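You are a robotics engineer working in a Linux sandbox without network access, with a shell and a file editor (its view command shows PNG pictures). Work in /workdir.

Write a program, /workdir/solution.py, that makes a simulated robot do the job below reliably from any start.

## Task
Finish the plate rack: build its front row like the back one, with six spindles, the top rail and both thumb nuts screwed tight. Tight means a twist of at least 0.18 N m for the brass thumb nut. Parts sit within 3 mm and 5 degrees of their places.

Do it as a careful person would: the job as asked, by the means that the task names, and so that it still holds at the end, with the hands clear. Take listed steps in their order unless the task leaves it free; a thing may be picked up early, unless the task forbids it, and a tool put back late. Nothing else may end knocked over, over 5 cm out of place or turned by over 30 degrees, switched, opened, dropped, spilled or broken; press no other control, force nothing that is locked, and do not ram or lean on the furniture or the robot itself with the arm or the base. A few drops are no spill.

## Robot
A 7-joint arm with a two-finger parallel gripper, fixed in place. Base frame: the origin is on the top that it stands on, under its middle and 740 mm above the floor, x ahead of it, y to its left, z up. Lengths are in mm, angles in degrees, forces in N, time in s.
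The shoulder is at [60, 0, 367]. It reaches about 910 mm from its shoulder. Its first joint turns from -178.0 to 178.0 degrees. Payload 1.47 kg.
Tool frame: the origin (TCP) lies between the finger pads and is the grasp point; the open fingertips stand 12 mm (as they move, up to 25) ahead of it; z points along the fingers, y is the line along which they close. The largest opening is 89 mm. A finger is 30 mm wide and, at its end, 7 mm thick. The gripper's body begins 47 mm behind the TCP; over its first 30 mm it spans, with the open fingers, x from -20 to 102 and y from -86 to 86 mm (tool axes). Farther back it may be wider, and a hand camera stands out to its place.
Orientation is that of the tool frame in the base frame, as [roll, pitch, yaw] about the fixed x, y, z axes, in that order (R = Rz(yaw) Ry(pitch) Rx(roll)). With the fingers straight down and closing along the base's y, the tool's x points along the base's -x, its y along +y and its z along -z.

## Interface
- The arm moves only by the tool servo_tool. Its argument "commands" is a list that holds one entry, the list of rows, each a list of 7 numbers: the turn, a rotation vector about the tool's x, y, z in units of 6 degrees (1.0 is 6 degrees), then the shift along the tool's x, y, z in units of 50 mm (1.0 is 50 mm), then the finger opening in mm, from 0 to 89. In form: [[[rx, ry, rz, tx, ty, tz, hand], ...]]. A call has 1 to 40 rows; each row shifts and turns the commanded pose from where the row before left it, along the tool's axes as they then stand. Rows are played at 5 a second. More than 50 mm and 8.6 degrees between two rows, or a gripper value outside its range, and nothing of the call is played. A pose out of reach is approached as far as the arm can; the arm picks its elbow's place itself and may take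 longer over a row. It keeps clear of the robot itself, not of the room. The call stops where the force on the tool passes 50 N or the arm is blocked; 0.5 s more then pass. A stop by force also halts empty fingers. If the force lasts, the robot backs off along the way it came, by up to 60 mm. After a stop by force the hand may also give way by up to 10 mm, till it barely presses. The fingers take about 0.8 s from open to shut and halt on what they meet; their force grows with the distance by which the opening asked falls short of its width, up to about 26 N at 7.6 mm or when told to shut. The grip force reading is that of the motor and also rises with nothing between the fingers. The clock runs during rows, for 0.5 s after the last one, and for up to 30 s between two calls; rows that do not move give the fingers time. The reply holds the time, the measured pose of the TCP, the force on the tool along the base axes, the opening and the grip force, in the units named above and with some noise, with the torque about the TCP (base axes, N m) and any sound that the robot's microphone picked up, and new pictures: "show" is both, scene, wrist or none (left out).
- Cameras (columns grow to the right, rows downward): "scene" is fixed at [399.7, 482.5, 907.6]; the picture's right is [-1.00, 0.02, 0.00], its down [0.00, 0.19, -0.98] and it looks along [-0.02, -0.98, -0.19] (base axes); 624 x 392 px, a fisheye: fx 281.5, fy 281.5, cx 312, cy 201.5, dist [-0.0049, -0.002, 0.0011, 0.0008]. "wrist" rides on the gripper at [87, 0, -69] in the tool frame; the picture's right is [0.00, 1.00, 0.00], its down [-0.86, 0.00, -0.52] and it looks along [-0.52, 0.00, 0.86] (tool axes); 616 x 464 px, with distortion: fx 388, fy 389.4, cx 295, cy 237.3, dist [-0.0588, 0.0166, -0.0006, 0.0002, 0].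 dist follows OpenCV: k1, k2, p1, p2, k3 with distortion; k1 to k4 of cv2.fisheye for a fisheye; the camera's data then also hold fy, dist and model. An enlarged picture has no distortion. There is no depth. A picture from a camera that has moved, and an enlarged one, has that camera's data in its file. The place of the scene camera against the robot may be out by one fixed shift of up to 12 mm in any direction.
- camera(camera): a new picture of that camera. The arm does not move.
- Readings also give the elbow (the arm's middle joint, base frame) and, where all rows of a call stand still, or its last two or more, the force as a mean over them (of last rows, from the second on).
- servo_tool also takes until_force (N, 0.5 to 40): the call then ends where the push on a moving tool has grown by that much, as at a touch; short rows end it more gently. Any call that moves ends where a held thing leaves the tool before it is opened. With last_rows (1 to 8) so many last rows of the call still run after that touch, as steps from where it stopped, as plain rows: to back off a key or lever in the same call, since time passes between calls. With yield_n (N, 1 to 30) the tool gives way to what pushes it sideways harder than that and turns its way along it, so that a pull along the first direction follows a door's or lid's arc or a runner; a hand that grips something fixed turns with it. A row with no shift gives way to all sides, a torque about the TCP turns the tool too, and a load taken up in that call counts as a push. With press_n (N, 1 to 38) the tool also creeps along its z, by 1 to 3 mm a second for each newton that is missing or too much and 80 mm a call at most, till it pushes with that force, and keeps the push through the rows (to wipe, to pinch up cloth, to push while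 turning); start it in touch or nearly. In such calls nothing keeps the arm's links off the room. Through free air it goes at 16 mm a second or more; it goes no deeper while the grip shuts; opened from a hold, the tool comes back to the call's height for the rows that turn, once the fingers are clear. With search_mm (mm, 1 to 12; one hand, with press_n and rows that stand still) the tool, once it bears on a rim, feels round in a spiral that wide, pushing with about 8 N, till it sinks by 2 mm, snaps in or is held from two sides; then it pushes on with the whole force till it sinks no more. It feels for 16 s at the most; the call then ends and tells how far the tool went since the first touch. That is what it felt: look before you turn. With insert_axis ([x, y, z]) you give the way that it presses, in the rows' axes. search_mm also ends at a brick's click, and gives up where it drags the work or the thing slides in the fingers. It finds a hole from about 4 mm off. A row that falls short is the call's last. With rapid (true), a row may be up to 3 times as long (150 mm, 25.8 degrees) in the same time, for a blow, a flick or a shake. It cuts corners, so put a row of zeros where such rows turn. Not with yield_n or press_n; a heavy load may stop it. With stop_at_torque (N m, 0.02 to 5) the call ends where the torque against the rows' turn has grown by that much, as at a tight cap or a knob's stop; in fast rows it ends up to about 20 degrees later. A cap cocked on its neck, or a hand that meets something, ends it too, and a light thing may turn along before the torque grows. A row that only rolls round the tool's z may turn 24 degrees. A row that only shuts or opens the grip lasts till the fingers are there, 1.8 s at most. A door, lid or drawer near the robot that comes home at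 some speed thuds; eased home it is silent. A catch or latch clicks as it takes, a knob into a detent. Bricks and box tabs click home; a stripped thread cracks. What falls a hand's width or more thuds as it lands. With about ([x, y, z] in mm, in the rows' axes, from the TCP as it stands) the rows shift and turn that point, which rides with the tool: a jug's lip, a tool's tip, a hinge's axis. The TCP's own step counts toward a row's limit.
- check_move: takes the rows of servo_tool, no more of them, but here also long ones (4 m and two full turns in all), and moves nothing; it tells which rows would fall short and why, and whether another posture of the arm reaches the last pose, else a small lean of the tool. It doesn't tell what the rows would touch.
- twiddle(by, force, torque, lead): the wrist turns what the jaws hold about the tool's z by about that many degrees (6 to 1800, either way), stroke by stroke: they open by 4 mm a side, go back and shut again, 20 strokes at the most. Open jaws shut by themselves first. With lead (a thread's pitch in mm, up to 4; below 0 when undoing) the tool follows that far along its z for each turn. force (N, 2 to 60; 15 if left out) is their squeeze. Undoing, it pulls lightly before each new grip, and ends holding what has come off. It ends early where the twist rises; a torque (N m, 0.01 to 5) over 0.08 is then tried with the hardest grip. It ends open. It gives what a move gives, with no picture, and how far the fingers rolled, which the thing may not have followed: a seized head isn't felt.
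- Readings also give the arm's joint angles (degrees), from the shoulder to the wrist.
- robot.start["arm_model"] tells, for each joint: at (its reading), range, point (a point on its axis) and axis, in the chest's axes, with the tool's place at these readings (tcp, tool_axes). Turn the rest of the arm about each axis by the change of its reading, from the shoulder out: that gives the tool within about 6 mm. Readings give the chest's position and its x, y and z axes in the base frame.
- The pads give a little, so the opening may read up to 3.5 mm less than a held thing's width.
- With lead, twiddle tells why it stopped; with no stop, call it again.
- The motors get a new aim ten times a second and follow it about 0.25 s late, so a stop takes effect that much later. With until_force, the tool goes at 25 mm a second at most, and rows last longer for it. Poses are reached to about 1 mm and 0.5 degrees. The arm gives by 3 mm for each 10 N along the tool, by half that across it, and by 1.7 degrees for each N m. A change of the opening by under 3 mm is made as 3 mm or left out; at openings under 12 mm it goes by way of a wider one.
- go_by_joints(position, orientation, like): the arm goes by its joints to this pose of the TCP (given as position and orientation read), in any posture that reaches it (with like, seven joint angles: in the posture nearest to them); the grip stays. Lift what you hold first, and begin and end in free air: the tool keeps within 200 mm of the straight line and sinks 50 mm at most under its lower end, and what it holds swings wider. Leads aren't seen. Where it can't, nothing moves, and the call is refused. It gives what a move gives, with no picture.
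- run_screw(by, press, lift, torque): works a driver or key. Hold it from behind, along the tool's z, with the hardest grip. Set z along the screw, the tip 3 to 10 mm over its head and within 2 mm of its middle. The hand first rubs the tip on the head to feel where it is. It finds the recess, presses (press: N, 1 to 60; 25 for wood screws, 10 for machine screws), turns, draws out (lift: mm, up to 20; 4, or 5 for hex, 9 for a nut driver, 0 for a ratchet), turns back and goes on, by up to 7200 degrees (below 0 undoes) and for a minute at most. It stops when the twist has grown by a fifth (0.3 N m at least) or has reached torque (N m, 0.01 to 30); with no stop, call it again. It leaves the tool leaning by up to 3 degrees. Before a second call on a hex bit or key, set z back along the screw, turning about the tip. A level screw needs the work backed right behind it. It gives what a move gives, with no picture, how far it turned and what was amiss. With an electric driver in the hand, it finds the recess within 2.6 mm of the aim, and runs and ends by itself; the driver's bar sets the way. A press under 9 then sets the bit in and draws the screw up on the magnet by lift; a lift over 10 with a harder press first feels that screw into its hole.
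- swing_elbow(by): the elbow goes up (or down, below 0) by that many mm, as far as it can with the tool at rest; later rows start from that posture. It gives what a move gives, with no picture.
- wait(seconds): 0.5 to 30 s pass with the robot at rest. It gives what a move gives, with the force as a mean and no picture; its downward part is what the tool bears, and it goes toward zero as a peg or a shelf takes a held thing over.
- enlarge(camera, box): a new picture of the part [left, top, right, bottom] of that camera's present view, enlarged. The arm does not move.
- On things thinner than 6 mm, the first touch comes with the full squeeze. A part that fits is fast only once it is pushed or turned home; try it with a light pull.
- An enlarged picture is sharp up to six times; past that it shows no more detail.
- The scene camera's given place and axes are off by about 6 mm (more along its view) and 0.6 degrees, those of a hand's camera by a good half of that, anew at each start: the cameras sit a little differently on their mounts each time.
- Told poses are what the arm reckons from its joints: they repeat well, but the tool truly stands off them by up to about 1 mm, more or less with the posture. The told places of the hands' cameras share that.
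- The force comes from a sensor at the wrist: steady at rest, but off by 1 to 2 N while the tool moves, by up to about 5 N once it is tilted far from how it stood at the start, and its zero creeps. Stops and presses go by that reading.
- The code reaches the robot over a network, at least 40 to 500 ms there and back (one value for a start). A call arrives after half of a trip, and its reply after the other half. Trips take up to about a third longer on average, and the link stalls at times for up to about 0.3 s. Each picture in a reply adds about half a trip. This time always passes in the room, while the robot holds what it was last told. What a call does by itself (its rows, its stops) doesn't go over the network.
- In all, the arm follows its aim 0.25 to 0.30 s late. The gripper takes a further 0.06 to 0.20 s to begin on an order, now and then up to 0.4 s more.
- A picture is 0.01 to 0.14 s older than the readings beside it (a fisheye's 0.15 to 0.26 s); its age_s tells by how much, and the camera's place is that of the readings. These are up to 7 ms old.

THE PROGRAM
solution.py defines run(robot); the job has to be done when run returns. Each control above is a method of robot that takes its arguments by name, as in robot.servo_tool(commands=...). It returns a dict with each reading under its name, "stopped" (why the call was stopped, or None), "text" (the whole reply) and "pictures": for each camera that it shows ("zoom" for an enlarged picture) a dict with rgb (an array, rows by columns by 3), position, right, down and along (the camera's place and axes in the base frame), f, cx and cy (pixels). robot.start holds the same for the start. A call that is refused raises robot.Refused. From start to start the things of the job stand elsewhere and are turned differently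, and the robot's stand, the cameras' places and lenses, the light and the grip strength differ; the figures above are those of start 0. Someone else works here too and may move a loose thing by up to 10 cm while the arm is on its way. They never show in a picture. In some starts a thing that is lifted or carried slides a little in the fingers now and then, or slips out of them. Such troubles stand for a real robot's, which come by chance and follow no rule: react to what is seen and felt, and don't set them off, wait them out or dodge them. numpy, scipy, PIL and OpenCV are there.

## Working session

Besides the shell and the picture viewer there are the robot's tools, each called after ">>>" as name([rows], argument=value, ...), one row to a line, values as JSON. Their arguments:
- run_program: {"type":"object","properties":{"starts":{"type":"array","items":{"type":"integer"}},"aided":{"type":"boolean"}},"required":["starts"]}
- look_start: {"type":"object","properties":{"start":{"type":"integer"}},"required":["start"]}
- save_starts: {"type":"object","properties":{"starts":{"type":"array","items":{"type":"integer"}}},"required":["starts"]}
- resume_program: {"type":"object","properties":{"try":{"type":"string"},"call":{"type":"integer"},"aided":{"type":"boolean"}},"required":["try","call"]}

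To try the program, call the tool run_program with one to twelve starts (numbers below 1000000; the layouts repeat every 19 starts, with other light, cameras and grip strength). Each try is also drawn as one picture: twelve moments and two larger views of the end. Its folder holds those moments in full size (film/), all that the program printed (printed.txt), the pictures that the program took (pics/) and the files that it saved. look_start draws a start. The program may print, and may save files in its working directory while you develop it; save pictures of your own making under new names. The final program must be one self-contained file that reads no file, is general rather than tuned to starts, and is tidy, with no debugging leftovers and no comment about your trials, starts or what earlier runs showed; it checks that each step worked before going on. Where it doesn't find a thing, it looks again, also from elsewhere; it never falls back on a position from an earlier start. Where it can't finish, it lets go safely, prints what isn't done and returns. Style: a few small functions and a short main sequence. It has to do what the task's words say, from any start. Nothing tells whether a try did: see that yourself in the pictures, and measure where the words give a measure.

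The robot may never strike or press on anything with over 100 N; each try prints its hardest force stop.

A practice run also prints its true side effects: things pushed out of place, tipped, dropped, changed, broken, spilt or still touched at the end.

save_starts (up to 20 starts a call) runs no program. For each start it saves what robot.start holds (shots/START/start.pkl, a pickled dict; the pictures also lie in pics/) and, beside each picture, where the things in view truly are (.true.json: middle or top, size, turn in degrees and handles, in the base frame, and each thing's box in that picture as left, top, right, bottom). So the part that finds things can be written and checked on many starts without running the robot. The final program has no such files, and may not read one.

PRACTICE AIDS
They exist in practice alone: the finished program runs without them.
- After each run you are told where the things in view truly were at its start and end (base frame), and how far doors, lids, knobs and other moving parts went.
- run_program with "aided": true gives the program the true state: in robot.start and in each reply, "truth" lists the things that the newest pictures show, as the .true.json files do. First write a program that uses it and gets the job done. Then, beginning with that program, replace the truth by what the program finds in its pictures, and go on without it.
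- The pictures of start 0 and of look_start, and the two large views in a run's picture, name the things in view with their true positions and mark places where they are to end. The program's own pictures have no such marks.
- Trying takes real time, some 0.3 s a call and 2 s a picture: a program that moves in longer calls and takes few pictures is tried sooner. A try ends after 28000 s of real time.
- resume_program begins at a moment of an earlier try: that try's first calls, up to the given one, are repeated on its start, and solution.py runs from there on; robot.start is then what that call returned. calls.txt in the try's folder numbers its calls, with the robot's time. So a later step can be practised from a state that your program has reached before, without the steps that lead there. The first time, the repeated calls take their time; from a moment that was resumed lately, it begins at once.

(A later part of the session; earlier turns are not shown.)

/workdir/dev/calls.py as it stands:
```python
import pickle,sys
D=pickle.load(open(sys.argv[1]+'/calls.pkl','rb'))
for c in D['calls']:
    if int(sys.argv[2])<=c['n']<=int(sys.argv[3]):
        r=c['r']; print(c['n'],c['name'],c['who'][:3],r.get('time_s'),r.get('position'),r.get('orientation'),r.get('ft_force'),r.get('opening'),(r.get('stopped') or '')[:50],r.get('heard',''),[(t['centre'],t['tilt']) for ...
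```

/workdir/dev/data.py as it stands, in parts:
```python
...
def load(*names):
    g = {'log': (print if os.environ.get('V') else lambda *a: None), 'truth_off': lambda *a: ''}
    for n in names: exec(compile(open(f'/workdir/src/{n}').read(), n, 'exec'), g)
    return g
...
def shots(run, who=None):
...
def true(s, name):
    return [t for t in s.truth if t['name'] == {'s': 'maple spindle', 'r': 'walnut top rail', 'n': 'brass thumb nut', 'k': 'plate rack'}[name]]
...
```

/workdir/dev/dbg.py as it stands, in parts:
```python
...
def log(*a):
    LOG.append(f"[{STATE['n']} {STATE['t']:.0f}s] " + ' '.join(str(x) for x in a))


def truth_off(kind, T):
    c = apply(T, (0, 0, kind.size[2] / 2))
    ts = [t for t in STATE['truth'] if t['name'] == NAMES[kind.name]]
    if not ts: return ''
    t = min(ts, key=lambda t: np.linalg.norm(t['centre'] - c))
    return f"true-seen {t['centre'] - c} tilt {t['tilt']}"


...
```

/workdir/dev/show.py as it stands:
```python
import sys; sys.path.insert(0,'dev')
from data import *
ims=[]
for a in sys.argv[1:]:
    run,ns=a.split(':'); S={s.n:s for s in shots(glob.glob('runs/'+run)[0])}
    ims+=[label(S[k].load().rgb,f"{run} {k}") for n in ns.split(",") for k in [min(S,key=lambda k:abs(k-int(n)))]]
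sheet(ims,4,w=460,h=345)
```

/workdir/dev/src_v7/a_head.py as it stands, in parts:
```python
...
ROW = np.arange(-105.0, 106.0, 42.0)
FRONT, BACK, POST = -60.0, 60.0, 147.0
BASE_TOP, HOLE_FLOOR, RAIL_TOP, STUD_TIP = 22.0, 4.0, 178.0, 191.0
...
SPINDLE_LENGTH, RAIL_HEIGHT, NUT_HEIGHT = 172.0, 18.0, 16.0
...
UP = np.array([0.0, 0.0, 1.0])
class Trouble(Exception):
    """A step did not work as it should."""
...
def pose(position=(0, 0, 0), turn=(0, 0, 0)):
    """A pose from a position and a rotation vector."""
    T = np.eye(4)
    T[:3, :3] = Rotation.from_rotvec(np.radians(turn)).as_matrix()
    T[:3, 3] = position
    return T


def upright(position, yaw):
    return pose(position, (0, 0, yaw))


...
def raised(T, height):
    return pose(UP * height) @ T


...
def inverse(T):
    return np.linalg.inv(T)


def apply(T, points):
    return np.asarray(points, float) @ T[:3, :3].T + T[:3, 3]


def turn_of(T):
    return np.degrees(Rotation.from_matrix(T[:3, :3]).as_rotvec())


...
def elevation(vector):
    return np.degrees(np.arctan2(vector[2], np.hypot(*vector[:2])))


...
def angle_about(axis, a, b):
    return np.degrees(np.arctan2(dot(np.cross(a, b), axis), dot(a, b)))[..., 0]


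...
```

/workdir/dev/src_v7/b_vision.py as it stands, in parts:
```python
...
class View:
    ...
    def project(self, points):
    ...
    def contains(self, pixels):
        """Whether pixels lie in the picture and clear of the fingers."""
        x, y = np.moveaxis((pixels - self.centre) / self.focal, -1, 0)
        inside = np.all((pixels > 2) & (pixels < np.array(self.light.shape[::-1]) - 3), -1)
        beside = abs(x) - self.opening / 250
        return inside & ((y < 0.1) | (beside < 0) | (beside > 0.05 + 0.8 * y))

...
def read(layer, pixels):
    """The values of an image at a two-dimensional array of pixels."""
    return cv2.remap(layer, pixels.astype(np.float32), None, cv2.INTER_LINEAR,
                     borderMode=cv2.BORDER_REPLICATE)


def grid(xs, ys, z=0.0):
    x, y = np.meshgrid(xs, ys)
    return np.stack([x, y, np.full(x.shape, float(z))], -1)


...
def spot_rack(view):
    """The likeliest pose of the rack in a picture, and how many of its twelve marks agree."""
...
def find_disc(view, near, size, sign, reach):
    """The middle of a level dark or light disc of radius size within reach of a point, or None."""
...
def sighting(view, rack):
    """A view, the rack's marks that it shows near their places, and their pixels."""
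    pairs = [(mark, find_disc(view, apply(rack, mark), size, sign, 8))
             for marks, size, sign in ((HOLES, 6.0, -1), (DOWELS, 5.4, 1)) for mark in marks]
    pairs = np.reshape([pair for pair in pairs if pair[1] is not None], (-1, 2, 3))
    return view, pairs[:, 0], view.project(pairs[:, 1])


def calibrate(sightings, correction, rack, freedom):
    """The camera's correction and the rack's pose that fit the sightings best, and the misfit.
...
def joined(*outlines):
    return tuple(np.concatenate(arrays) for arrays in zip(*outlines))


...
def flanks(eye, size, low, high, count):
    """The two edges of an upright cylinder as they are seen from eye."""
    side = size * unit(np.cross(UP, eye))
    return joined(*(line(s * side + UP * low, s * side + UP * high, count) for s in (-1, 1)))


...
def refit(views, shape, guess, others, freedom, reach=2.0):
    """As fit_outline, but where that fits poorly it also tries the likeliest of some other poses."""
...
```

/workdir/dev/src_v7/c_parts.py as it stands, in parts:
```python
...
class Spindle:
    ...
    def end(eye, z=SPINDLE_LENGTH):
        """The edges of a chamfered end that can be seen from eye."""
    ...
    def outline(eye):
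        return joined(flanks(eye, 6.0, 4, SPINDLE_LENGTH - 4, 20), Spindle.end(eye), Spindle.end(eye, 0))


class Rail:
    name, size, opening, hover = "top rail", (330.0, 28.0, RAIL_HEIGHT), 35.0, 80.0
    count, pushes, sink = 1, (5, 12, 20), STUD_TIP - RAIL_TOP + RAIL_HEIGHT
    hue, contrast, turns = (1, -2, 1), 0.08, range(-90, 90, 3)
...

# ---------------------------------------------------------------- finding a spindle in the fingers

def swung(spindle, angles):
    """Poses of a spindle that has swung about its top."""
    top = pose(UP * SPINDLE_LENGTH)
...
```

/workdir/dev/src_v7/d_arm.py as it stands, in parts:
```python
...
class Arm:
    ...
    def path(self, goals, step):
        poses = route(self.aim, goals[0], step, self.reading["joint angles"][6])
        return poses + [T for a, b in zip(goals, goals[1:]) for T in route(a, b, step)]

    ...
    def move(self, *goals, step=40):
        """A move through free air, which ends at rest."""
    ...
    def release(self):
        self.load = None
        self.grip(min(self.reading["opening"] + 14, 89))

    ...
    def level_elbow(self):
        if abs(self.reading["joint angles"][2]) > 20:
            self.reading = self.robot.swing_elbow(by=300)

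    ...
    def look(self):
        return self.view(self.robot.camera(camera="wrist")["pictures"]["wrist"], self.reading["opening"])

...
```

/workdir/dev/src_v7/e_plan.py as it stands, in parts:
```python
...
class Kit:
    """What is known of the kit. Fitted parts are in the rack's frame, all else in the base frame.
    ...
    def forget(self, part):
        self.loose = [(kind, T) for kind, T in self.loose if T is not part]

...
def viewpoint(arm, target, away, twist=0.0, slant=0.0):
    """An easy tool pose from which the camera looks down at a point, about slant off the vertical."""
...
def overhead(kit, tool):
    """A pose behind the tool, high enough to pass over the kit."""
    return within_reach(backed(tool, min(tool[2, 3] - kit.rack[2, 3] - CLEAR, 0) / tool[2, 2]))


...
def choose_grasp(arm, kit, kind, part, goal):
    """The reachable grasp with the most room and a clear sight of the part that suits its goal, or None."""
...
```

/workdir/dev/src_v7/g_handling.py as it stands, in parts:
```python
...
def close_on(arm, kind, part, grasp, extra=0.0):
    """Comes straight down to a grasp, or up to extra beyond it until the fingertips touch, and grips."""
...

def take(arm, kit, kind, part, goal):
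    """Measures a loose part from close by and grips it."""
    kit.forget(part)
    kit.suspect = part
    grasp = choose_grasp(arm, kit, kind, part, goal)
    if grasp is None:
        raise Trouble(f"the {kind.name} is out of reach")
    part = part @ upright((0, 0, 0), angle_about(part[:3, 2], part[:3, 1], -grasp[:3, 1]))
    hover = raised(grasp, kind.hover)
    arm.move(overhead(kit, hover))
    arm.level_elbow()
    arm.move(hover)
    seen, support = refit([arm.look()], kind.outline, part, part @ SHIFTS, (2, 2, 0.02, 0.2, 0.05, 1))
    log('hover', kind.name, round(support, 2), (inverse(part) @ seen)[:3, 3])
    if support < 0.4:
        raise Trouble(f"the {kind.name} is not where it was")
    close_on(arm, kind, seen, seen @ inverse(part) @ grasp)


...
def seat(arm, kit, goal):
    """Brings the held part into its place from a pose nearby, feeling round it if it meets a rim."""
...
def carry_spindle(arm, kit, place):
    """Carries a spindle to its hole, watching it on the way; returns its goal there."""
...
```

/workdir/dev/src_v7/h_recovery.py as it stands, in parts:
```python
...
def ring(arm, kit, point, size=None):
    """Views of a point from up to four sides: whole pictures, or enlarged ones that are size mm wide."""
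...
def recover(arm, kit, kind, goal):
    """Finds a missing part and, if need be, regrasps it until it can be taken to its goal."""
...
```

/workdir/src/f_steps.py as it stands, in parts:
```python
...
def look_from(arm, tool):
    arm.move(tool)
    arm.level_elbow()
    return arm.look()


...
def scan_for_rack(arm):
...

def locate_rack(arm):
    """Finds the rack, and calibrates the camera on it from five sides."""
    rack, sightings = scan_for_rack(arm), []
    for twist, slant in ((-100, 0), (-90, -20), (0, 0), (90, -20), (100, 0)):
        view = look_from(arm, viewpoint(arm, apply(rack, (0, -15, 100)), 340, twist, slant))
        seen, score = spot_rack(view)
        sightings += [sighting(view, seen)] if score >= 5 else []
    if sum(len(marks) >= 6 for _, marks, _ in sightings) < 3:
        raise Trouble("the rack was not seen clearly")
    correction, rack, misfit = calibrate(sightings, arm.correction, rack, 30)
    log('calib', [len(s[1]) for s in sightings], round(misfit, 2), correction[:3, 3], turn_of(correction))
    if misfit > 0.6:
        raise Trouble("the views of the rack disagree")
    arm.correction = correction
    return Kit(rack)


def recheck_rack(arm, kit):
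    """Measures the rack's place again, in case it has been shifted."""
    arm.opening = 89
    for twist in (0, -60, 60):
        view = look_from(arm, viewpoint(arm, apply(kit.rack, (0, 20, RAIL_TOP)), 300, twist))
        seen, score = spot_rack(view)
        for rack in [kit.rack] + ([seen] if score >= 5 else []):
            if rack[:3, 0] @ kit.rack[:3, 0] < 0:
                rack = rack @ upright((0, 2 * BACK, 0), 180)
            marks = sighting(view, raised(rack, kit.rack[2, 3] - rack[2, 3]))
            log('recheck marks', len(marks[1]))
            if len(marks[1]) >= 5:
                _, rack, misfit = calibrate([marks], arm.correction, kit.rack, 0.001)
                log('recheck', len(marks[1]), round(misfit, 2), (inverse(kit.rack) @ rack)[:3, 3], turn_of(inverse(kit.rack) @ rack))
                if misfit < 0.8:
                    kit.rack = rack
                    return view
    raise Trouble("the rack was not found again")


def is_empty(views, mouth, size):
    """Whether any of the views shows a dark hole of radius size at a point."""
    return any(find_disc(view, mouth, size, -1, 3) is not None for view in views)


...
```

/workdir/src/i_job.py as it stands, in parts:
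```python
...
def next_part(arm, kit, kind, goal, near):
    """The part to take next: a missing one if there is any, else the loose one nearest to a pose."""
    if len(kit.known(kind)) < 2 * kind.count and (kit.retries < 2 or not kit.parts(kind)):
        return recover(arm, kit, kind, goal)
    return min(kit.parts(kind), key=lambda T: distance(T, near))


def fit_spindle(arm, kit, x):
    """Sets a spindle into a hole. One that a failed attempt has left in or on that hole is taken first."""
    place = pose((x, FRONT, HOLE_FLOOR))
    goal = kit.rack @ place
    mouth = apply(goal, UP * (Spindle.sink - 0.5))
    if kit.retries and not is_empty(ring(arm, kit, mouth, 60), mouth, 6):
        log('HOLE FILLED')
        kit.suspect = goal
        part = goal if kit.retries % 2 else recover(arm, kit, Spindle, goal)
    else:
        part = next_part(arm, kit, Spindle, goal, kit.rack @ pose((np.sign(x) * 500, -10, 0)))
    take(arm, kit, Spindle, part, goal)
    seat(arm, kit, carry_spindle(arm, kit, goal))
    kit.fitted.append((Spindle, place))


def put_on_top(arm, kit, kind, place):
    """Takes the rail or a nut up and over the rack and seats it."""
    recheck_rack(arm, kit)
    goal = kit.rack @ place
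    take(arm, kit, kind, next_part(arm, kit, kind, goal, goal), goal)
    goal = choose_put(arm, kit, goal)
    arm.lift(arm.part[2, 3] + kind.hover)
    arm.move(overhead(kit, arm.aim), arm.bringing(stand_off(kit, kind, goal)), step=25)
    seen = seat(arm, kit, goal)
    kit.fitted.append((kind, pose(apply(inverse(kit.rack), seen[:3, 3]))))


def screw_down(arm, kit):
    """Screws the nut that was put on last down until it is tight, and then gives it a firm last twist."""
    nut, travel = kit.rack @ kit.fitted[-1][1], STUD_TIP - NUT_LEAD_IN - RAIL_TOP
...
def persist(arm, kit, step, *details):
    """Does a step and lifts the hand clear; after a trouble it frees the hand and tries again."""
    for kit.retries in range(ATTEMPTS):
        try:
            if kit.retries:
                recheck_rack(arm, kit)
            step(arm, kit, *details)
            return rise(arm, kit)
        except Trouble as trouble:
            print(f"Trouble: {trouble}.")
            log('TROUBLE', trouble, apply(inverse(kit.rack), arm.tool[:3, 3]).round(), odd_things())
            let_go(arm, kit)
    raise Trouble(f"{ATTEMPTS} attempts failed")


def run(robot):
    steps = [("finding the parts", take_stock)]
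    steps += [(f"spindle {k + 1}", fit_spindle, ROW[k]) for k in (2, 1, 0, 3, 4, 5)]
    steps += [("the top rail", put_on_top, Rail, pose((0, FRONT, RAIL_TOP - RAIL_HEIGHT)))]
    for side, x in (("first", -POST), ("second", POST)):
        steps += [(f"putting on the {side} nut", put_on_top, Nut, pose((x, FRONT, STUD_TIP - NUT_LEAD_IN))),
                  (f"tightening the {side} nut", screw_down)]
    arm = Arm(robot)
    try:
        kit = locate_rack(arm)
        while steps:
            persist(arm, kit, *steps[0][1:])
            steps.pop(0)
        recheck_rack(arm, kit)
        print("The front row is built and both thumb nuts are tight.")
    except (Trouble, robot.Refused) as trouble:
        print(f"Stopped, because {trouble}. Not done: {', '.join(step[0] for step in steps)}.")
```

```bash
cd /workdir; cat runs/043_start125/log.txt | cut -c1-220; python dev/calls.py runs/043_start125 0 30 | cut -c1-170; rm -f pics/m.png; python dev/show.py '043_start125:6,9,12,15,20'
```

```text
[2 111s] recheck marks 10
[2 111s] recheck 10 0.07 [-0.   0.1  0. ] [ 0.  0. -0.]
[15 128s] HOLE FILLED
[17 130s] option spindle 0 0.01 r 495.0 lean 0.0 roll 0.0 at [  3.  -2. 131.] span 423.0 [-0. 40. -7.]
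[20 135s] hover spindle 0.38 [-3.1 -0.6  0. ]
[20 135s] EXC Traceback (most recent call last):
  File "solution.py", line 1678, in run
    _run(spy)
    ~~~~^^^^^
  File "solution.py", line 1577, in run
    fit_spindle(arm, kit, ROW[2])
    ~~~~~~~~~~~^^^^^^^^^^^^^^^^^^
  File "solution.py", line 1500, in fit_spindle
    take(arm, kit, Spindle, part, goal)
    ~~~~^^^^^^^^^^^^^^^^^^^^^^^^^^^^^^^
  File "solution.py", line 1257, in take
    raise Trouble(f"the {kind.name} is not where it was")
<run_path>.Trouble: the spindle is not where it was

0 start [] 108.4 [451.4, -309.9, 260.2] [179.9, -12.1, -62.0] [-0.5, 0.4, 0.0] 25.5   [([452.0, -312.0, 104.0], 2)]
1 servo_tool ['play', 'move', 'look_from'] 111.0 [400.0, -361.7, 386.7] [179.9, -31.0, -46.5] [-0.3, 0.3, 0.4] 88.8   [([452.0, -312.0, 104.0], 2)]
2 camera ['look', 'look_from', 'recheck_rack'] None None None None None   [([452.0, -312.0, 104.0], 2)]
3 check_move ['can_reach', 'ring', 'fit_spindle'] None None None None None   [([452.0, -312.0, 104.0], 2)]
4 servo_tool ['play', 'move', 'ring'] 113.7 [450.0, -309.2, 273.3] [-179.8, -22.0, -38.4] [-0.5, 0.3, 0.4] 88.8   [([452.0, -312.0, 104.0], 2)]
5 enlarge ['zoom', 'ring', 'fit_spindle'] None None None None None   [([452.0, -312.0, 104.0], 2)]
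6 check_move ['can_reach', 'ring', 'fit_spindle'] None None None None None   [([452.0, -312.0, 104.0], 2)]
7 servo_tool ['play', 'move', 'ring'] 118.2 [491.4, -259.0, 264.4] [180.0, -6.0, 51.8] [-0.3, 0.0, -0.1] 88.8   [([452.0, -312.0, 104.0], 2)]
8 swing_elbow ['level_elbow', 'ring', 'fit_spindle'] 119.3 [491.3, -259.0, 264.5] [180.0, -6.0, 51.8] [-0.3, -0.2, 0.1] 88.8   [([452.0, -312.0, 104.0], 2)]
9 enlarge ['zoom', 'ring', 'fit_spindle'] None None None None None   [([452.0, -312.0, 104.0], 2)]
10 check_move ['can_reach', 'ring', 'fit_spindle'] None None None None None   [([452.0, -312.0, 104.0], 2)]
11 servo_tool ['play', 'move', 'ring'] 123.5 [501.5, -350.5, 264.8] [180.0, -5.8, -38.4] [-0.2, 0.3, 0.2] 88.8   [([452.0, -312.0, 104.0], 2)]
12 enlarge ['zoom', 'ring', 'fit_spindle'] None None None None None   [([452.0, -312.0, 104.0], 2)]
13 check_move ['can_reach', 'ring', 'fit_spindle'] None None None None None   [([452.0, -312.0, 104.0], 2)]
14 servo_tool ['play', 'move', 'ring'] 127.6 [410.6, -360.9, 264.6] [179.9, -5.7, -128.4] [-0.2, 0.2, 0.0] 88.8   [([452.0, -312.0, 104.0], 2)]
15 enlarge ['zoom', 'ring', 'fit_spindle'] None None None None None   [([452.0, -312.0, 104.0], 2)]
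16 servo_tool ['play', 'grip', 'choose_grasp'] 130.0 [410.5, -360.8, 264.4] [179.8, -5.7, -128.4] [-0.4, 0.2, -0.3] 30.5   [([452.0, -312.0, 104.0], 2)]
17 check_move ['can_reach', 'passable', 'choose_grasp'] None None None None None   [([452.0, -312.0, 104.0], 2)]
18 servo_tool ['play', 'move', 'take'] 134.0 [447.5, -307.9, 258.9] [-179.7, 0.2, -31.7] [-0.4, 0.1, 0.0] 30.5   [([452.0, -312.0, 104.0], 2)]
19 servo_tool ['play', 'move', 'take'] 135.3 [447.2, -307.4, 239.8] [-179.7, 0.2, -31.8] [-0.1, 0.0, -0.2] 30.5   [([452.0, -312.0, 104.0], 2)]
20 camera ['look', 'take', 'fit_spindle'] None None None None None   [([452.0, -312.0, 104.0], 2)]
```

View /workdir/pics/m.png

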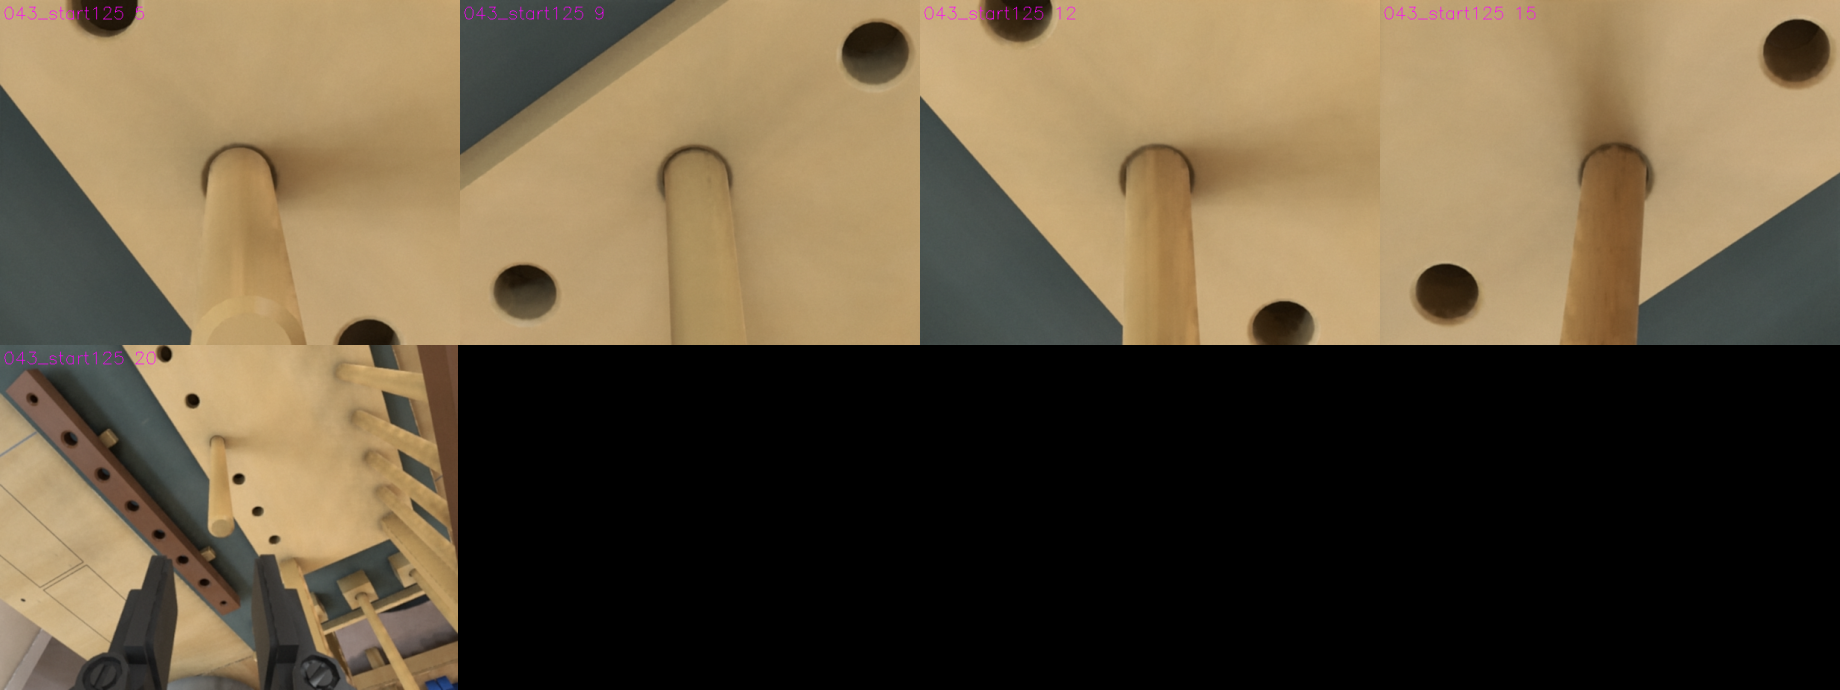

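```bash
cd /workdir; grep -E "search|fallen" runs/042_start134/log.txt | head -8 | cut -c1-200; cat > dev/t61.py <<'E'
import sys; sys.path.insert(0,'dev')
from data import *
LEANS=[pose(turn=t) for t in grid(*[np.arange(-3,3.1,0.5)]*2).reshape(-1,3)]
def outline(eye): return joined(flanks(eye,6.0,22,SPINDLE_LENGTH-4,20),Spindle.end(eye))
for run in sys.argv[1:]:
    run=glob.glob('runs/'+run)[0]
    D=pickle.load(open(run+'/calls.pkl','rb')); K={c['n']:c['kit'] for c in D['calls']}
    S=shots(run,['ring']); groups=[]
    for s in S:
        if groups and s.n-groups[-1][-1].n<=4 and s.cam==groups[-1][-1].cam: groups[-1].append(s)
        else: groups.append([s])
    for g in groups[:14]:
        views=[s.load() for s in g]; rack=K[g[0].n]['rack']; out=[]
        for x in ROW:
            goal=rack@pose((x,FRONT,HOLE_FLOOR))
            vis=sum(v.contains(v.project(apply(goal,[UP*172,UP*18]))).all() for v in views)
            if vis<3: continue
            seen,share=refit(views,outline,goal,goal@np.array(LEANS),(0.3,0.3,0.02,1.5,1.5,0.01))
            t=min(true(g[0],'s'),key=lambda t:np.linalg.norm(t['centre']-apply(goal,UP*86)))
            d=t['centre']-apply(goal,UP*86)
            emp=sum(find_disc(v,apply(goal,UP*17.5),6,-1,3) is not None for v in views)
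            out.append(f"   x{x:5.0f} vis{vis} empty{emp} share {share:.2f} off {(apply(seen,UP*172)-apply(goal,UP*172))[:2].round(1)} true {(2*d[:2]).round(0) if np.linalg.norm(d)<10 else None} tilt {t['tilt']}")
        if out: print(run,g[0].n,g[0].cam,len(g)); print('\n'.join(out))
E
OMP_NUM_THREADS=1 python dev/t61.py 042_start125 042_start134 031_start100
```

```text
[224 328s] search spindle [240. -76.   0.] 4 [[307.0, 28.0, -8.0], [294.0, 23.0, 13.0], [307.0, 31.0, -7.0], [294.0, -98.0, 13.0]]
[238 351s] fallen spindle 0.26 0.15 tilt 90.0 true-seen [-20.7 -66.4 101.5] tilt 0
[253 377s] fallen spindle 0.26 0.19 tilt 89.6 true-seen [-42.2 -56.1  79.2] tilt 0
[269 405s] search spindle [-220.  -50.    0.] 4 []
[283 429s] search spindle [220. -51.   0.] 4 []
[299 455s] search spindle [ -0. -50.   0.] 4 [[-277.0, -69.0, 5.0], [-228.0, -103.0, 95.0]]
[315 480s] fallen spindle 0.13 0.1 tilt 33.4 true-seen [-11.8 172.3  76.2] tilt 0
[331 508s] fallen spindle 0.21 0.1 tilt 89.2 true-seen [-58.7 127.7 -14.2] tilt 0
runs/042_start125 74 wrist 8
   x -105 vis5 empty6 share 0.14 off [-0.3 -0.2] true None tilt 2
   x  -63 vis3 empty7 share 0.19 off [ 0.6 -0.4] true None tilt 2
runs/042_start125 128 wrist 8
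   x -105 vis4 empty4 share 0.20 off [ 0.3 -0.2] true None tilt 2
   x  -63 vis4 empty5 share 0.19 off [ 1.  -0.3] true None tilt 2
   x  -21 vis4 empty0 share 0.59 off [ 3.  -5.1] true [ 1. -4.] tilt 2
   x   21 vis5 empty8 share 0.20 off [-0.1  1.4] true None tilt 2
   x   63 vis8 empty8 share 0.15 off [-0.2  0.7] true None tilt 2
   x  105 vis8 empty6 share 0.22 off [-0.4  2.1] true None tilt 2
runs/042_start125 157 zoom 8
   x -105 vis3 empty4 share 0.12 off [ 1.7 -1.2] true None tilt 2
   x  -63 vis4 empty4 share 0.08 off [-0.3 -1.2] true None tilt 2
   x  -21 vis4 empty0 share 0.47 off [ 3.1 -5.2] true [ 1. -4.] tilt 2
   x   21 vis4 empty4 share 0.12 off [-0.1 -0.6] true None tilt 2
runs/042_start125 241 wrist 4
   x  -63 vis3 empty4 share 0.09 off [ 1.2 -1.1] true None tilt 2
   x  -21 vis3 empty0 share 0.30 off [ 3.1 -2.8] true [ 1. -4.] tilt 2
   x   21 vis3 empty4 share 0.08 off [0.9 0.8] true None tilt 2
   x   63 vis3 empty4 share 0.12 off [-1.3  0.5] true None tilt 2
runs/042_start125 342 wrist 4
   x   21 vis3 empty3 share 0.15 off [ 0.7 -0.8] true None tilt 2
runs/042_start134 257 wrist 12
   x -105 vis6 empty0 share 0.46 off [-0.2 -0.6] true [-1.  1.] tilt 0
   x  -63 vis6 empty0 share 0.41 off [-0.1 -0.5] true [-2.  1.] tilt 0
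   x  -21 vis5 empty0 share 0.43 off [ 0.1 -0.5] true [-2.  1.] tilt 0
   x   21 vis5 empty0 share 0.44 off [ 0.  -0.5] true [-1.  1.] tilt 0
   x   63 vis6 empty0 share 0.40 off [0.4 4. ] true [0. 5.] tilt 2
   x  105 vis6 empty7 share 0.18 off [-1.   0.7] true None tilt 2
runs/042_start134 444 wrist 4
   x -105 vis3 empty0 share 0.49 off [-1.  -0.1] true [-1.  1.] tilt 0
runs/042_start134 505 zoom 8
   x   21 vis3 empty0 share 0.39 off [ 0.4 -0.5] true [-1.  1.] tilt 0
   x   63 vis4 empty0 share 0.37 off [1. 4.] true [0. 5.] tilt 2
   x  105 vis4 empty3 share 0.11 off [ 0.5 -0.2] true None tilt 2
runs/031_start100 190 wrist 4
   x   63 vis3 empty4 share 0.25 off [ 2.  -2.3] true None tilt 2
   x  105 vis3 empty3 share 0.19 off [ 0.1 -2. ] true None tilt 2
runs/031_start100 203 zoom 8
   x  -63 vis5 empty0 share 0.67 off [-0.2  0.4] true [-1.  2.] tilt 0
   x  -21 vis4 empty0 share 0.60 off [-0.5  0.4] true [-1.  2.] tilt 0
   x   21 vis5 empty0 share 0.57 off [ 4.  -4.7] true [ 3. -3.] tilt 2
runs/031_start100 235 wrist 4
   x -105 vis3 empty0 share 0.58 off [-0.4 -0.1] true [-1.  2.] tilt 0
   x  -63 vis3 empty0 share 0.59 off [-0.1 -0. ] true [-1.  2.] tilt 0
runs/031_start100 264 wrist 4
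   x   21 vis3 empty0 share 0.57 off [ 3.1 -2.5] true [ 3. -3.] tilt 2
   x   63 vis4 empty4 share 0.15 off [-0.5 -0.8] true None tilt 2
   x  105 vis4 empty3 share 0.18 off [-0.6 -1.6] true None tilt 2
runs/031_start100 277 zoom 4
   x  -63 vis3 empty0 share 0.69 off [-0.1  0.5] true [-1.  2.] tilt 0
   x  -21 vis4 empty0 share 0.66 off [-0.3  0.5] true [-1.  2.] tilt 0
   x   21 vis4 empty0 share 0.61 off [ 3.9 -4.6] true [ 3. -3.] tilt 2
   x   63 vis4 empty4 share 0.13 off [-0.8  0.6] true None tilt 2
runs/031_start100 416 wrist 4
   x -105 vis4 empty0 share 0.66 off [-0.   0.2] true [-0.  2.] tilt 0
   x  -63 vis4 empty0 share 0.67 off [0.2 0.4] true [-0.  1.] tilt 0
   x  -21 vis4 empty0 share 0.57 off [0.  0.3] true [-0.  1.] tilt 0
   x   21 vis4 empty0 share 0.63 off [0.3 0.2] true [-0.  1.] tilt 0
   x   63 vis4 empty0 share 0.66 off [0.2 0. ] true [-0.  1.] tilt 0
   x  105 vis4 empty0 share 0.65 off [0.2 0.5] true [-0.  3.] tilt 0
runs/031_start100 432 zoom 4
   x -105 vis3 empty0 share 0.58 off [-0.3  0.2] true [-0.  2.] tilt 0
   x  -63 vis3 empty0 share 0.60 off [0.1 0.4] true [-0.  1.] tilt 0
   x  -21 vis3 empty0 share 0.53 off [-0.1  0.4] true [-0.  1.] tilt 0
   x   21 vis3 empty0 share 0.43 off [-0.   0.4] true [-0.  1.] tilt 0
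runs/031_start100 560 wrist 4
   x  -21 vis4 empty0 share 0.54 off [0.2 0.8] true [-1.  3.] tilt 0
   x   21 vis4 empty0 share 0.56 off [0.2 0.7] true [-1.  3.] tilt 0
   x   63 vis4 empty0 share 0.57 off [0.2 0.6] true [-1.  3.] tilt 0
   x  105 vis4 empty0 share 0.58 off [0.1 0.8] true [-1.  2.] tilt 0
```

```bash
cd /workdir; python - <<'E'
p='src/c_parts.py'; s=open(p).read()
s=s.replace('''        return joined(flanks(eye, 6.0, 4, SPINDLE_LENGTH - 4, 20), Spindle.end(eye), Spindle.end(eye, 0))
''','''        return joined(flanks(eye, 6.0, 4, SPINDLE_LENGTH - 4, 20), Spindle.end(eye), Spindle.end(eye, 0))

    @staticmethod
    def above_base(eye):
        return joined(flanks(eye, 6.0, Spindle.sink + 4, SPINDLE_LENGTH - 4, 20), Spindle.end(eye))
''')
s=s.replace('''

# ---------------------------------------------------------------- finding a spindle in the fingers
''','''

def find_standing(views, goal):
    """The pose of the spindle that stands in a hole, however it leans there, or None."""
    leans = np.array([pose(turn=turn) for turn in grid(*[np.arange(-3, 3.1, 0.5)] * 2).reshape(-1, 3)])
    spindle, share = refit(views, Spindle.above_base, goal, goal @ leans, (0.3, 0.3, 0.02, 1.5, 1.5, 0.01))
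    log('standing', round(share, 2), apply(spindle, UP * 172) - apply(goal, UP * 172), truth_off(Spindle, spindle))
    return spindle if share > 0.28 else None


# ---------------------------------------------------------------- finding a spindle in the fingers
''')
open(p,'w').write(s)

p='src/g_handling.py'; s=open(p).read()
old=s[s.index('def take(arm'):s.index("    seen, support = refit([arm.look()]")]
new='''def hover_over(arm, kit, kind, part, goal):
    """Brings the open hand over a part; returns the grasp that it then stands over."""
    grasp = choose_grasp(arm, kit, kind, part, goal)
    if grasp is None:
        raise Trouble(f"the {kind.name} is out of reach")
    arm.move(overhead(kit, raised(grasp, kind.hover)))
    arm.level_elbow()
    arm.move(raised(grasp, kind.hover))
    return grasp


def take(arm, kit, kind, part, goal):
    """Measures a loose part from close by and grips it."""
    kit.forget(part)
    kit.suspect = part
    grasp = hover_over(arm, kit, kind, part, goal)
    part = part @ upright((0, 0, 0), angle_about(part[:3, 2], part[:3, 1], -grasp[:3, 1]))
'''
s=s.replace(old,new)
open(p,'w').write(s)

p='src/i_job.py'; s=open(p).read()
old=s[s.index('def fit_spindle('):s.index('def put_on_top')]
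new='''def fit_spindle(arm, kit, x):
    """Sets a spindle into a hole, unless an earlier attempt has left one standing in it."""
    place = pose((x, FRONT, HOLE_FLOOR))
    goal, mouth = kit.rack @ place, apply(kit.rack, (x, FRONT, BASE_TOP - 0.5))
    views = ring(arm, kit, apply(goal, UP * 90), 240) if kit.retries else []
    filled = views and not is_empty(views, mouth, 6)
    if not filled or find_standing(views, goal) is None:
        log('HOLE', 'filled' if filled else 'free')
        near = kit.rack @ pose((np.sign(x) * 500, -10, 0))
        part = recover(arm, kit, Spindle, goal) if filled else next_part(arm, kit, Spindle, goal, near)
        take(arm, kit, Spindle, part, goal)
        seat(arm, kit, carry_spindle(arm, kit, goal))
    kit.fitted.append((Spindle, place))


def right_spindles(arm, kit):
    """Checks that the new spindles stand upright enough for the rail, and rights one that does not."""
    recheck_rack(arm, kit)
    views = ring(arm, kit, apply(kit.rack, (0, FRONT, 100)))
    for goal in (kit.rack @ pose((x, FRONT, HOLE_FLOOR)) for x in ROW):
        spindle = find_standing(views, goal)
        if spindle is not None and elevation(spindle[:3, 2]) < 89.1:
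            grasp = hover_over(arm, kit, Spindle, goal, goal)
            close_on(arm, Spindle, spindle, spindle @ inverse(goal) @ grasp)
            arm.place(grasp)
            arm.release()
            raise Trouble("a spindle leaned in its hole")


'''
s=s.replace(old,new)
s=s.replace('''    steps += [("the top rail", put_on_top''','''    steps += [("checking the spindles", right_spindles)]
    steps += [("the top rail", put_on_top''')
open(p,'w').write(s)
E
python dev/resume.py '042_start134' 209 'kit.retries = 1
recheck_rack(arm, kit)
fit_spindle(arm, kit, ROW[4])
rise(arm, kit)
persist(arm, kit, right_spindles)'; python dev/calls.py runs/042_start134 205 210 | cut -c1-150
```

```text
1714 solution.py
/workdir/runs/042_start134 ['play', 'move', 'rise', 'let_go', 'persist'] servo_tool
205 servo_tool ['play', 'feel_down', 'lower_into'] 299.9 [623.6, 149.4, 293.3] [-179.9, -11.4, 30.7] [-0.9, -0.4, 0.7] 11.9 stopped in row 22: the for
206 servo_tool ['play', 'grip', 'release'] 302.0 [623.6, 149.4, 293.2] [-179.9, -11.4, 30.7] [-0.8, -0.8, -0.5] 25.6   [([622.0, 153.0, 224.0], 2)]
207 servo_tool ['play', 'move', 'confirm'] 303.6 [623.0, 148.5, 359.5] [-179.9, -11.4, 30.7] [-0.5, -0.5, -0.9] 25.6   [([622.0, 153.0, 224.0], 2)]
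208 enlarge ['zoom', 'confirm', 'seat'] None None None None None   [([622.0, 153.0, 224.0], 2)]
209 servo_tool ['play', 'move', 'rise'] 306.2 [623.2, 149.0, 380.2] [-179.9, -11.4, 30.7] [-0.7, -0.7, -0.7] 25.6   [([622.0, 153.0, 224.0], 2)]
210 servo_tool ['play', 'move', 'look_from'] 308.6 [503.7, 79.5, 507.7] [-179.8, -30.9, 10.1] [-1.6, -1.7, -0.8] 88.9   [([622.0, 153.0, 224.0], 2)]
```

>>> resume_program(try="042_start134", call=209, aided=true)

```text
start 134: the program ran to its end; ended at 420 s after 74 calls; force stops 0; side effects: none; picture: runs/044_start134/film.png
truly, at the start (base frame, mm): plate rack middle [562.0, 87.0, 231.0], turned 91.0 degrees; maple spindle middle [639.0, -152.0, 220.0], turned 91.0 degrees; maple spindle middle [569.0, -152.0, 220.0], turned 91.0 degrees; maple spindle middle [499.0, -153.0, 220.0], turned 91.0 degrees; maple spindle middle [635.0, 328.0, 220.0], turned 91.0 degrees; maple spindle middle [565.0, 327.0, 220.0], turned 91.0 degrees; maple spindle middle [495.0, 327.0, 220.0], turned 91.0 degrees; walnut top rail middle [717.0, 89.0, 153.0], turned 91.0 degrees; brass thumb nut middle [714.0, -151.0, 142.0], turned 91.0 degrees; brass thumb nut middle [710.0, 329.0, 142.0], turned 91.0 degrees; plate rack kit board middle [597.0, 88.0, 139.0], turned 91.0 degrees
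truly, at the end (base frame, mm): plate rack middle [562.0, 87.0, 231.0], turned 91.0 degrees; maple spindle middle [622.0, 25.0, 224.0], turned 135.0 degrees; maple spindle middle [622.0, 67.0, 224.0], turned 135.0 degrees; maple spindle middle [623.0, -17.0, 224.0], turned 75.0 degrees; maple spindle middle [621.0, 151.0, 224.0], turned 90.0 degrees; maple spindle middle [622.0, 109.0, 224.0], turned 90.0 degrees; maple spindle middle [495.0, 327.0, 220.0], turned 91.0 degrees; walnut top rail middle [717.0, 89.0, 153.0], turned 91.0 degrees; brass thumb nut middle [714.0, -151.0, 142.0], turned 91.0 degrees; brass thumb nut middle [710.0, 329.0, 142.0], turned 91.0 degrees; plate rack kit board middle [597.0, 88.0, 139.0], turned 91.0 degrees
Trouble: a spindle leaned in its hole.
end 72 419.6
```

```bash
cd /workdir; cat runs/044_start134/log.txt | cut -c1-170; python dev/calls.py runs/044_start134 36 52 | cut -c1-190
```

```text
[2 310s] recheck marks 7
[2 310s] recheck 7 0.06 [ 0.1 -0.   0. ] [ 0.  0. -0.]
[16 330s] standing 0.39 [ 0.9  4.2 -0.1] true-seen [-0.5  0.7 -0. ] tilt 2
[20 338s] recheck marks 7
[20 338s] recheck 7 0.02 [ 0.1 -0.3 -0. ] [0. 0. 0.]
[36 361s] standing 0.51 [-0.4 -0.9  0. ] true-seen [-0.8  1.2 -0. ] tilt 0
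[36 361s] standing 0.5 [-0.1 -0.7  0. ] true-seen [-1.5  1.1 -0. ] tilt 0
[36 361s] standing 0.49 [-0.3 -0.3  0. ] true-seen [-0.9  0.7 -0. ] tilt 0
[36 361s] standing 0.48 [-0.6 -0.6  0. ] true-seen [-0.2  0.9 -0. ] tilt 0
[36 361s] standing 0.44 [-0.1  4.1 -0. ] true-seen [-0.1  0.6 -0. ] tilt 2
[38 364s] option spindle 0 0.01 r 578.0 lean 0.0 roll 0.0 at [ -1.   4. 131.] span 531.0 [-0. 65. -1.]
[51 388s] TROUBLE a spindle leaned in its hole [ 62. -56. 159.] [('rail', [1.0, -154.0, 19.0], 0, 0), ('nut', [-239.0, -149.0, 8.0], 0, 0), ('nut', [241.0, -150.0, 8.0], 
[54 392s] recheck marks 7
[54 392s] recheck 7 0.05 [0.  0.4 0. ] [ 0.  0. -0.]
[56 394s] recheck marks 7
[56 394s] recheck 7 0.05 [-0.  -0.1  0. ] [0. 0. 0.]
[71 416s] standing 0.53 [-0.  -0.9  0. ] true-seen [-0.7  1.2 -0. ] tilt 0
[71 416s] standing 0.52 [ 0.1 -0.8  0. ] true-seen [-1.4  1.  -0. ] tilt 0
[71 416s] standing 0.52 [ 0.1 -0.5  0. ] true-seen [-0.9  0.8 -0. ] tilt 0
[71 416s] standing 0.47 [-0.2 -0.5  0. ] true-seen [-0.3  0.9 -0. ] tilt 0
[71 416s] standing 0.51 [-0.3 -0.7  0. ] true-seen [-0.9  1.1 -0. ] tilt 0
[71 416s] standing 0.25 [-11.2  -6.8  -0.5] true-seen [  4.8 -38.    0.2] tilt 0
36 camera ['look', 'ring', 'right_spindles'] None None None None None   [([622.0, 153.0, 224.0], 2)]
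37 servo_tool ['play', 'grip', 'choose_grasp'] 364.2 [630.0, -1.6, 518.8] [180.0, -6.3, -81.1] [-0.3, -0.6, -0.9] 29.9   [([622.0, 153.0, 224.0], 2)]
38 check_move ['can_reach', 'passable', 'choose_grasp'] None None None None None   [([622.0, 153.0, 224.0], 2)]
39 servo_tool ['play', 'move', 'hover_over'] 368.4 [619.5, 149.5, 379.3] [179.8, 0.0, 15.6] [-0.3, -0.2, -0.8] 29.9   [([622.0, 153.0, 224.0], 2)]
40 servo_tool ['play', 'move', 'hover_over'] 369.8 [619.3, 149.0, 360.5] [179.8, 0.0, 15.5] [-0.2, 0.0, -0.5] 29.9   [([622.0, 153.0, 224.0], 2)]
41 servo_tool ['play', 'move', 'place'] 371.4 [619.1, 152.3, 345.3] [178.7, 0.3, 15.5] [-0.2, -0.4, -0.9] 29.9   [([622.0, 153.0, 224.0], 2)]
42 servo_tool ['play', 'move', 'place'] 372.9 [618.0, 153.3, 345.6] [178.7, 0.3, 15.5] [-0.2, -0.7, -0.6] 29.9   [([622.0, 153.0, 224.0], 2)]
43 servo_tool ['play', 'move', 'place'] 374.3 [618.0, 153.2, 344.5] [178.7, 0.3, 15.5] [0.1, -0.4, -0.6] 29.9   [([622.0, 153.0, 224.0], 2)]
44 servo_tool ['play', 'feel_down', 'close_on'] 377.4 [617.4, 152.7, 293.9] [178.7, 0.4, 15.5] [-0.7, -0.3, -0.8] 29.9   [([622.0, 153.0, 224.0], 2)]
45 servo_tool ['play', 'grip', 'close_on'] 379.0 [618.7, 152.5, 293.8] [178.7, 0.3, 15.5] [-0.3, -0.1, -0.6] 11.9   [([622.0, 153.0, 224.0], 2)]
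46 servo_tool ['play', 'move', 'place'] 380.4 [618.6, 148.8, 294.2] [180.0, -0.1, 15.6] [0.0, 0.6, -0.8] 11.9   []
47 servo_tool ['play', 'move', 'place'] 381.9 [618.7, 148.9, 294.2] [180.0, 0.0, 15.5] [0.2, 0.0, -0.3] 11.9   []
48 servo_tool ['play', 'move', 'place'] 383.3 [618.7, 149.8, 294.1] [179.7, 0.0, 15.5] [0.2, -0.7, -0.4] 11.9   []
49 servo_tool ['play', 'move', 'place'] 384.8 [617.9, 148.9, 294.4] [179.9, -0.2, 15.5] [0.4, -0.1, -0.6] 11.9   []
50 servo_tool ['play', 'move', 'place'] 386.2 [618.7, 148.7, 294.0] [179.9, 0.1, 15.5] [-0.9, -0.2, 2.2] 11.9   []
51 servo_tool ['play', 'grip', 'release'] 387.8 [618.5, 149.7, 293.3] [179.9, 0.1, 15.5] [-0.3, -0.5, -0.5] 25.6   []
52 servo_tool ['play', 'move', 'rise'] 389.9 [618.5, 149.3, 379.0] [179.9, 0.1, 15.5] [0.0, -0.5, -0.3] 25.6   []
```

```bash
cd /workdir; python - <<'E'
p='src/c_parts.py'; s=open(p).read()
s=s.replace("return spindle if share > 0.28 else None","return spindle if share > 0.28 and elevation(spindle[:3, 2]) > 87 else None")
open(p,'w').write(s)
p='src/i_job.py'; s=open(p).read()
s=s.replace("            arm.place(grasp)\n","            arm.move(grasp)\n")
s=s.replace('''        except Trouble as trouble:
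            print(f"Trouble: {trouble}.")''','''        except (Trouble, arm.robot.Refused) as trouble:
            print(f"Trouble: {trouble}.")''')
open(p,'w').write(s)
p='src/f_steps.py'; s=open(p).read()
old=s[s.index('def locate_rack'):s.index('def recheck_rack')]
new='''def locate_rack(arm):
    """Finds the rack, and calibrates the camera on it from five sides."""
    for away in (340, 400, 290):
        rack, sightings = scan_for_rack(arm), []
        for twist, slant in ((-100, 0), (-90, -20), (0, 0), (90, -20), (100, 0)):
            view = look_from(arm, viewpoint(arm, apply(rack, (0, -15, 100)), away, twist, slant))
            seen, score = spot_rack(view)
            sightings += [sighting(view, seen)] if score >= 5 else []
        if sum(len(marks) >= 6 for _, marks, _ in sightings) >= 3:
            correction, rack, misfit = calibrate(sightings, arm.correction, rack, 30)
            log('calib', [len(s[1]) for s in sightings], round(misfit, 2), correction[:3, 3], turn_of(correction))
            if misfit < 0.6:
                arm.correction = correction
                return Kit(rack)
    raise Trouble("the rack was not seen clearly")


'''
s=s.replace(old,new)
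open(p,'w').write(s)
E
dev/build.sh; cat > dev/end.py <<'E'
"""usage: end.py 'run*' -> how the parts sit at the end, from the last truth in an aided run"""
import sys,glob,pickle,numpy as np
sys.path.insert(0,'dev')
for run in sorted(glob.glob('runs/'+sys.argv[1])):
    print(run, open(run+'/printed.txt').read().strip().replace('\n',' | ')[:400])
E
ls runs/044_start134
```

```text
1705 solution.py
calls.pkl
calls.txt
film
film.png
log.txt
pics
printed.txt
solution.py
```

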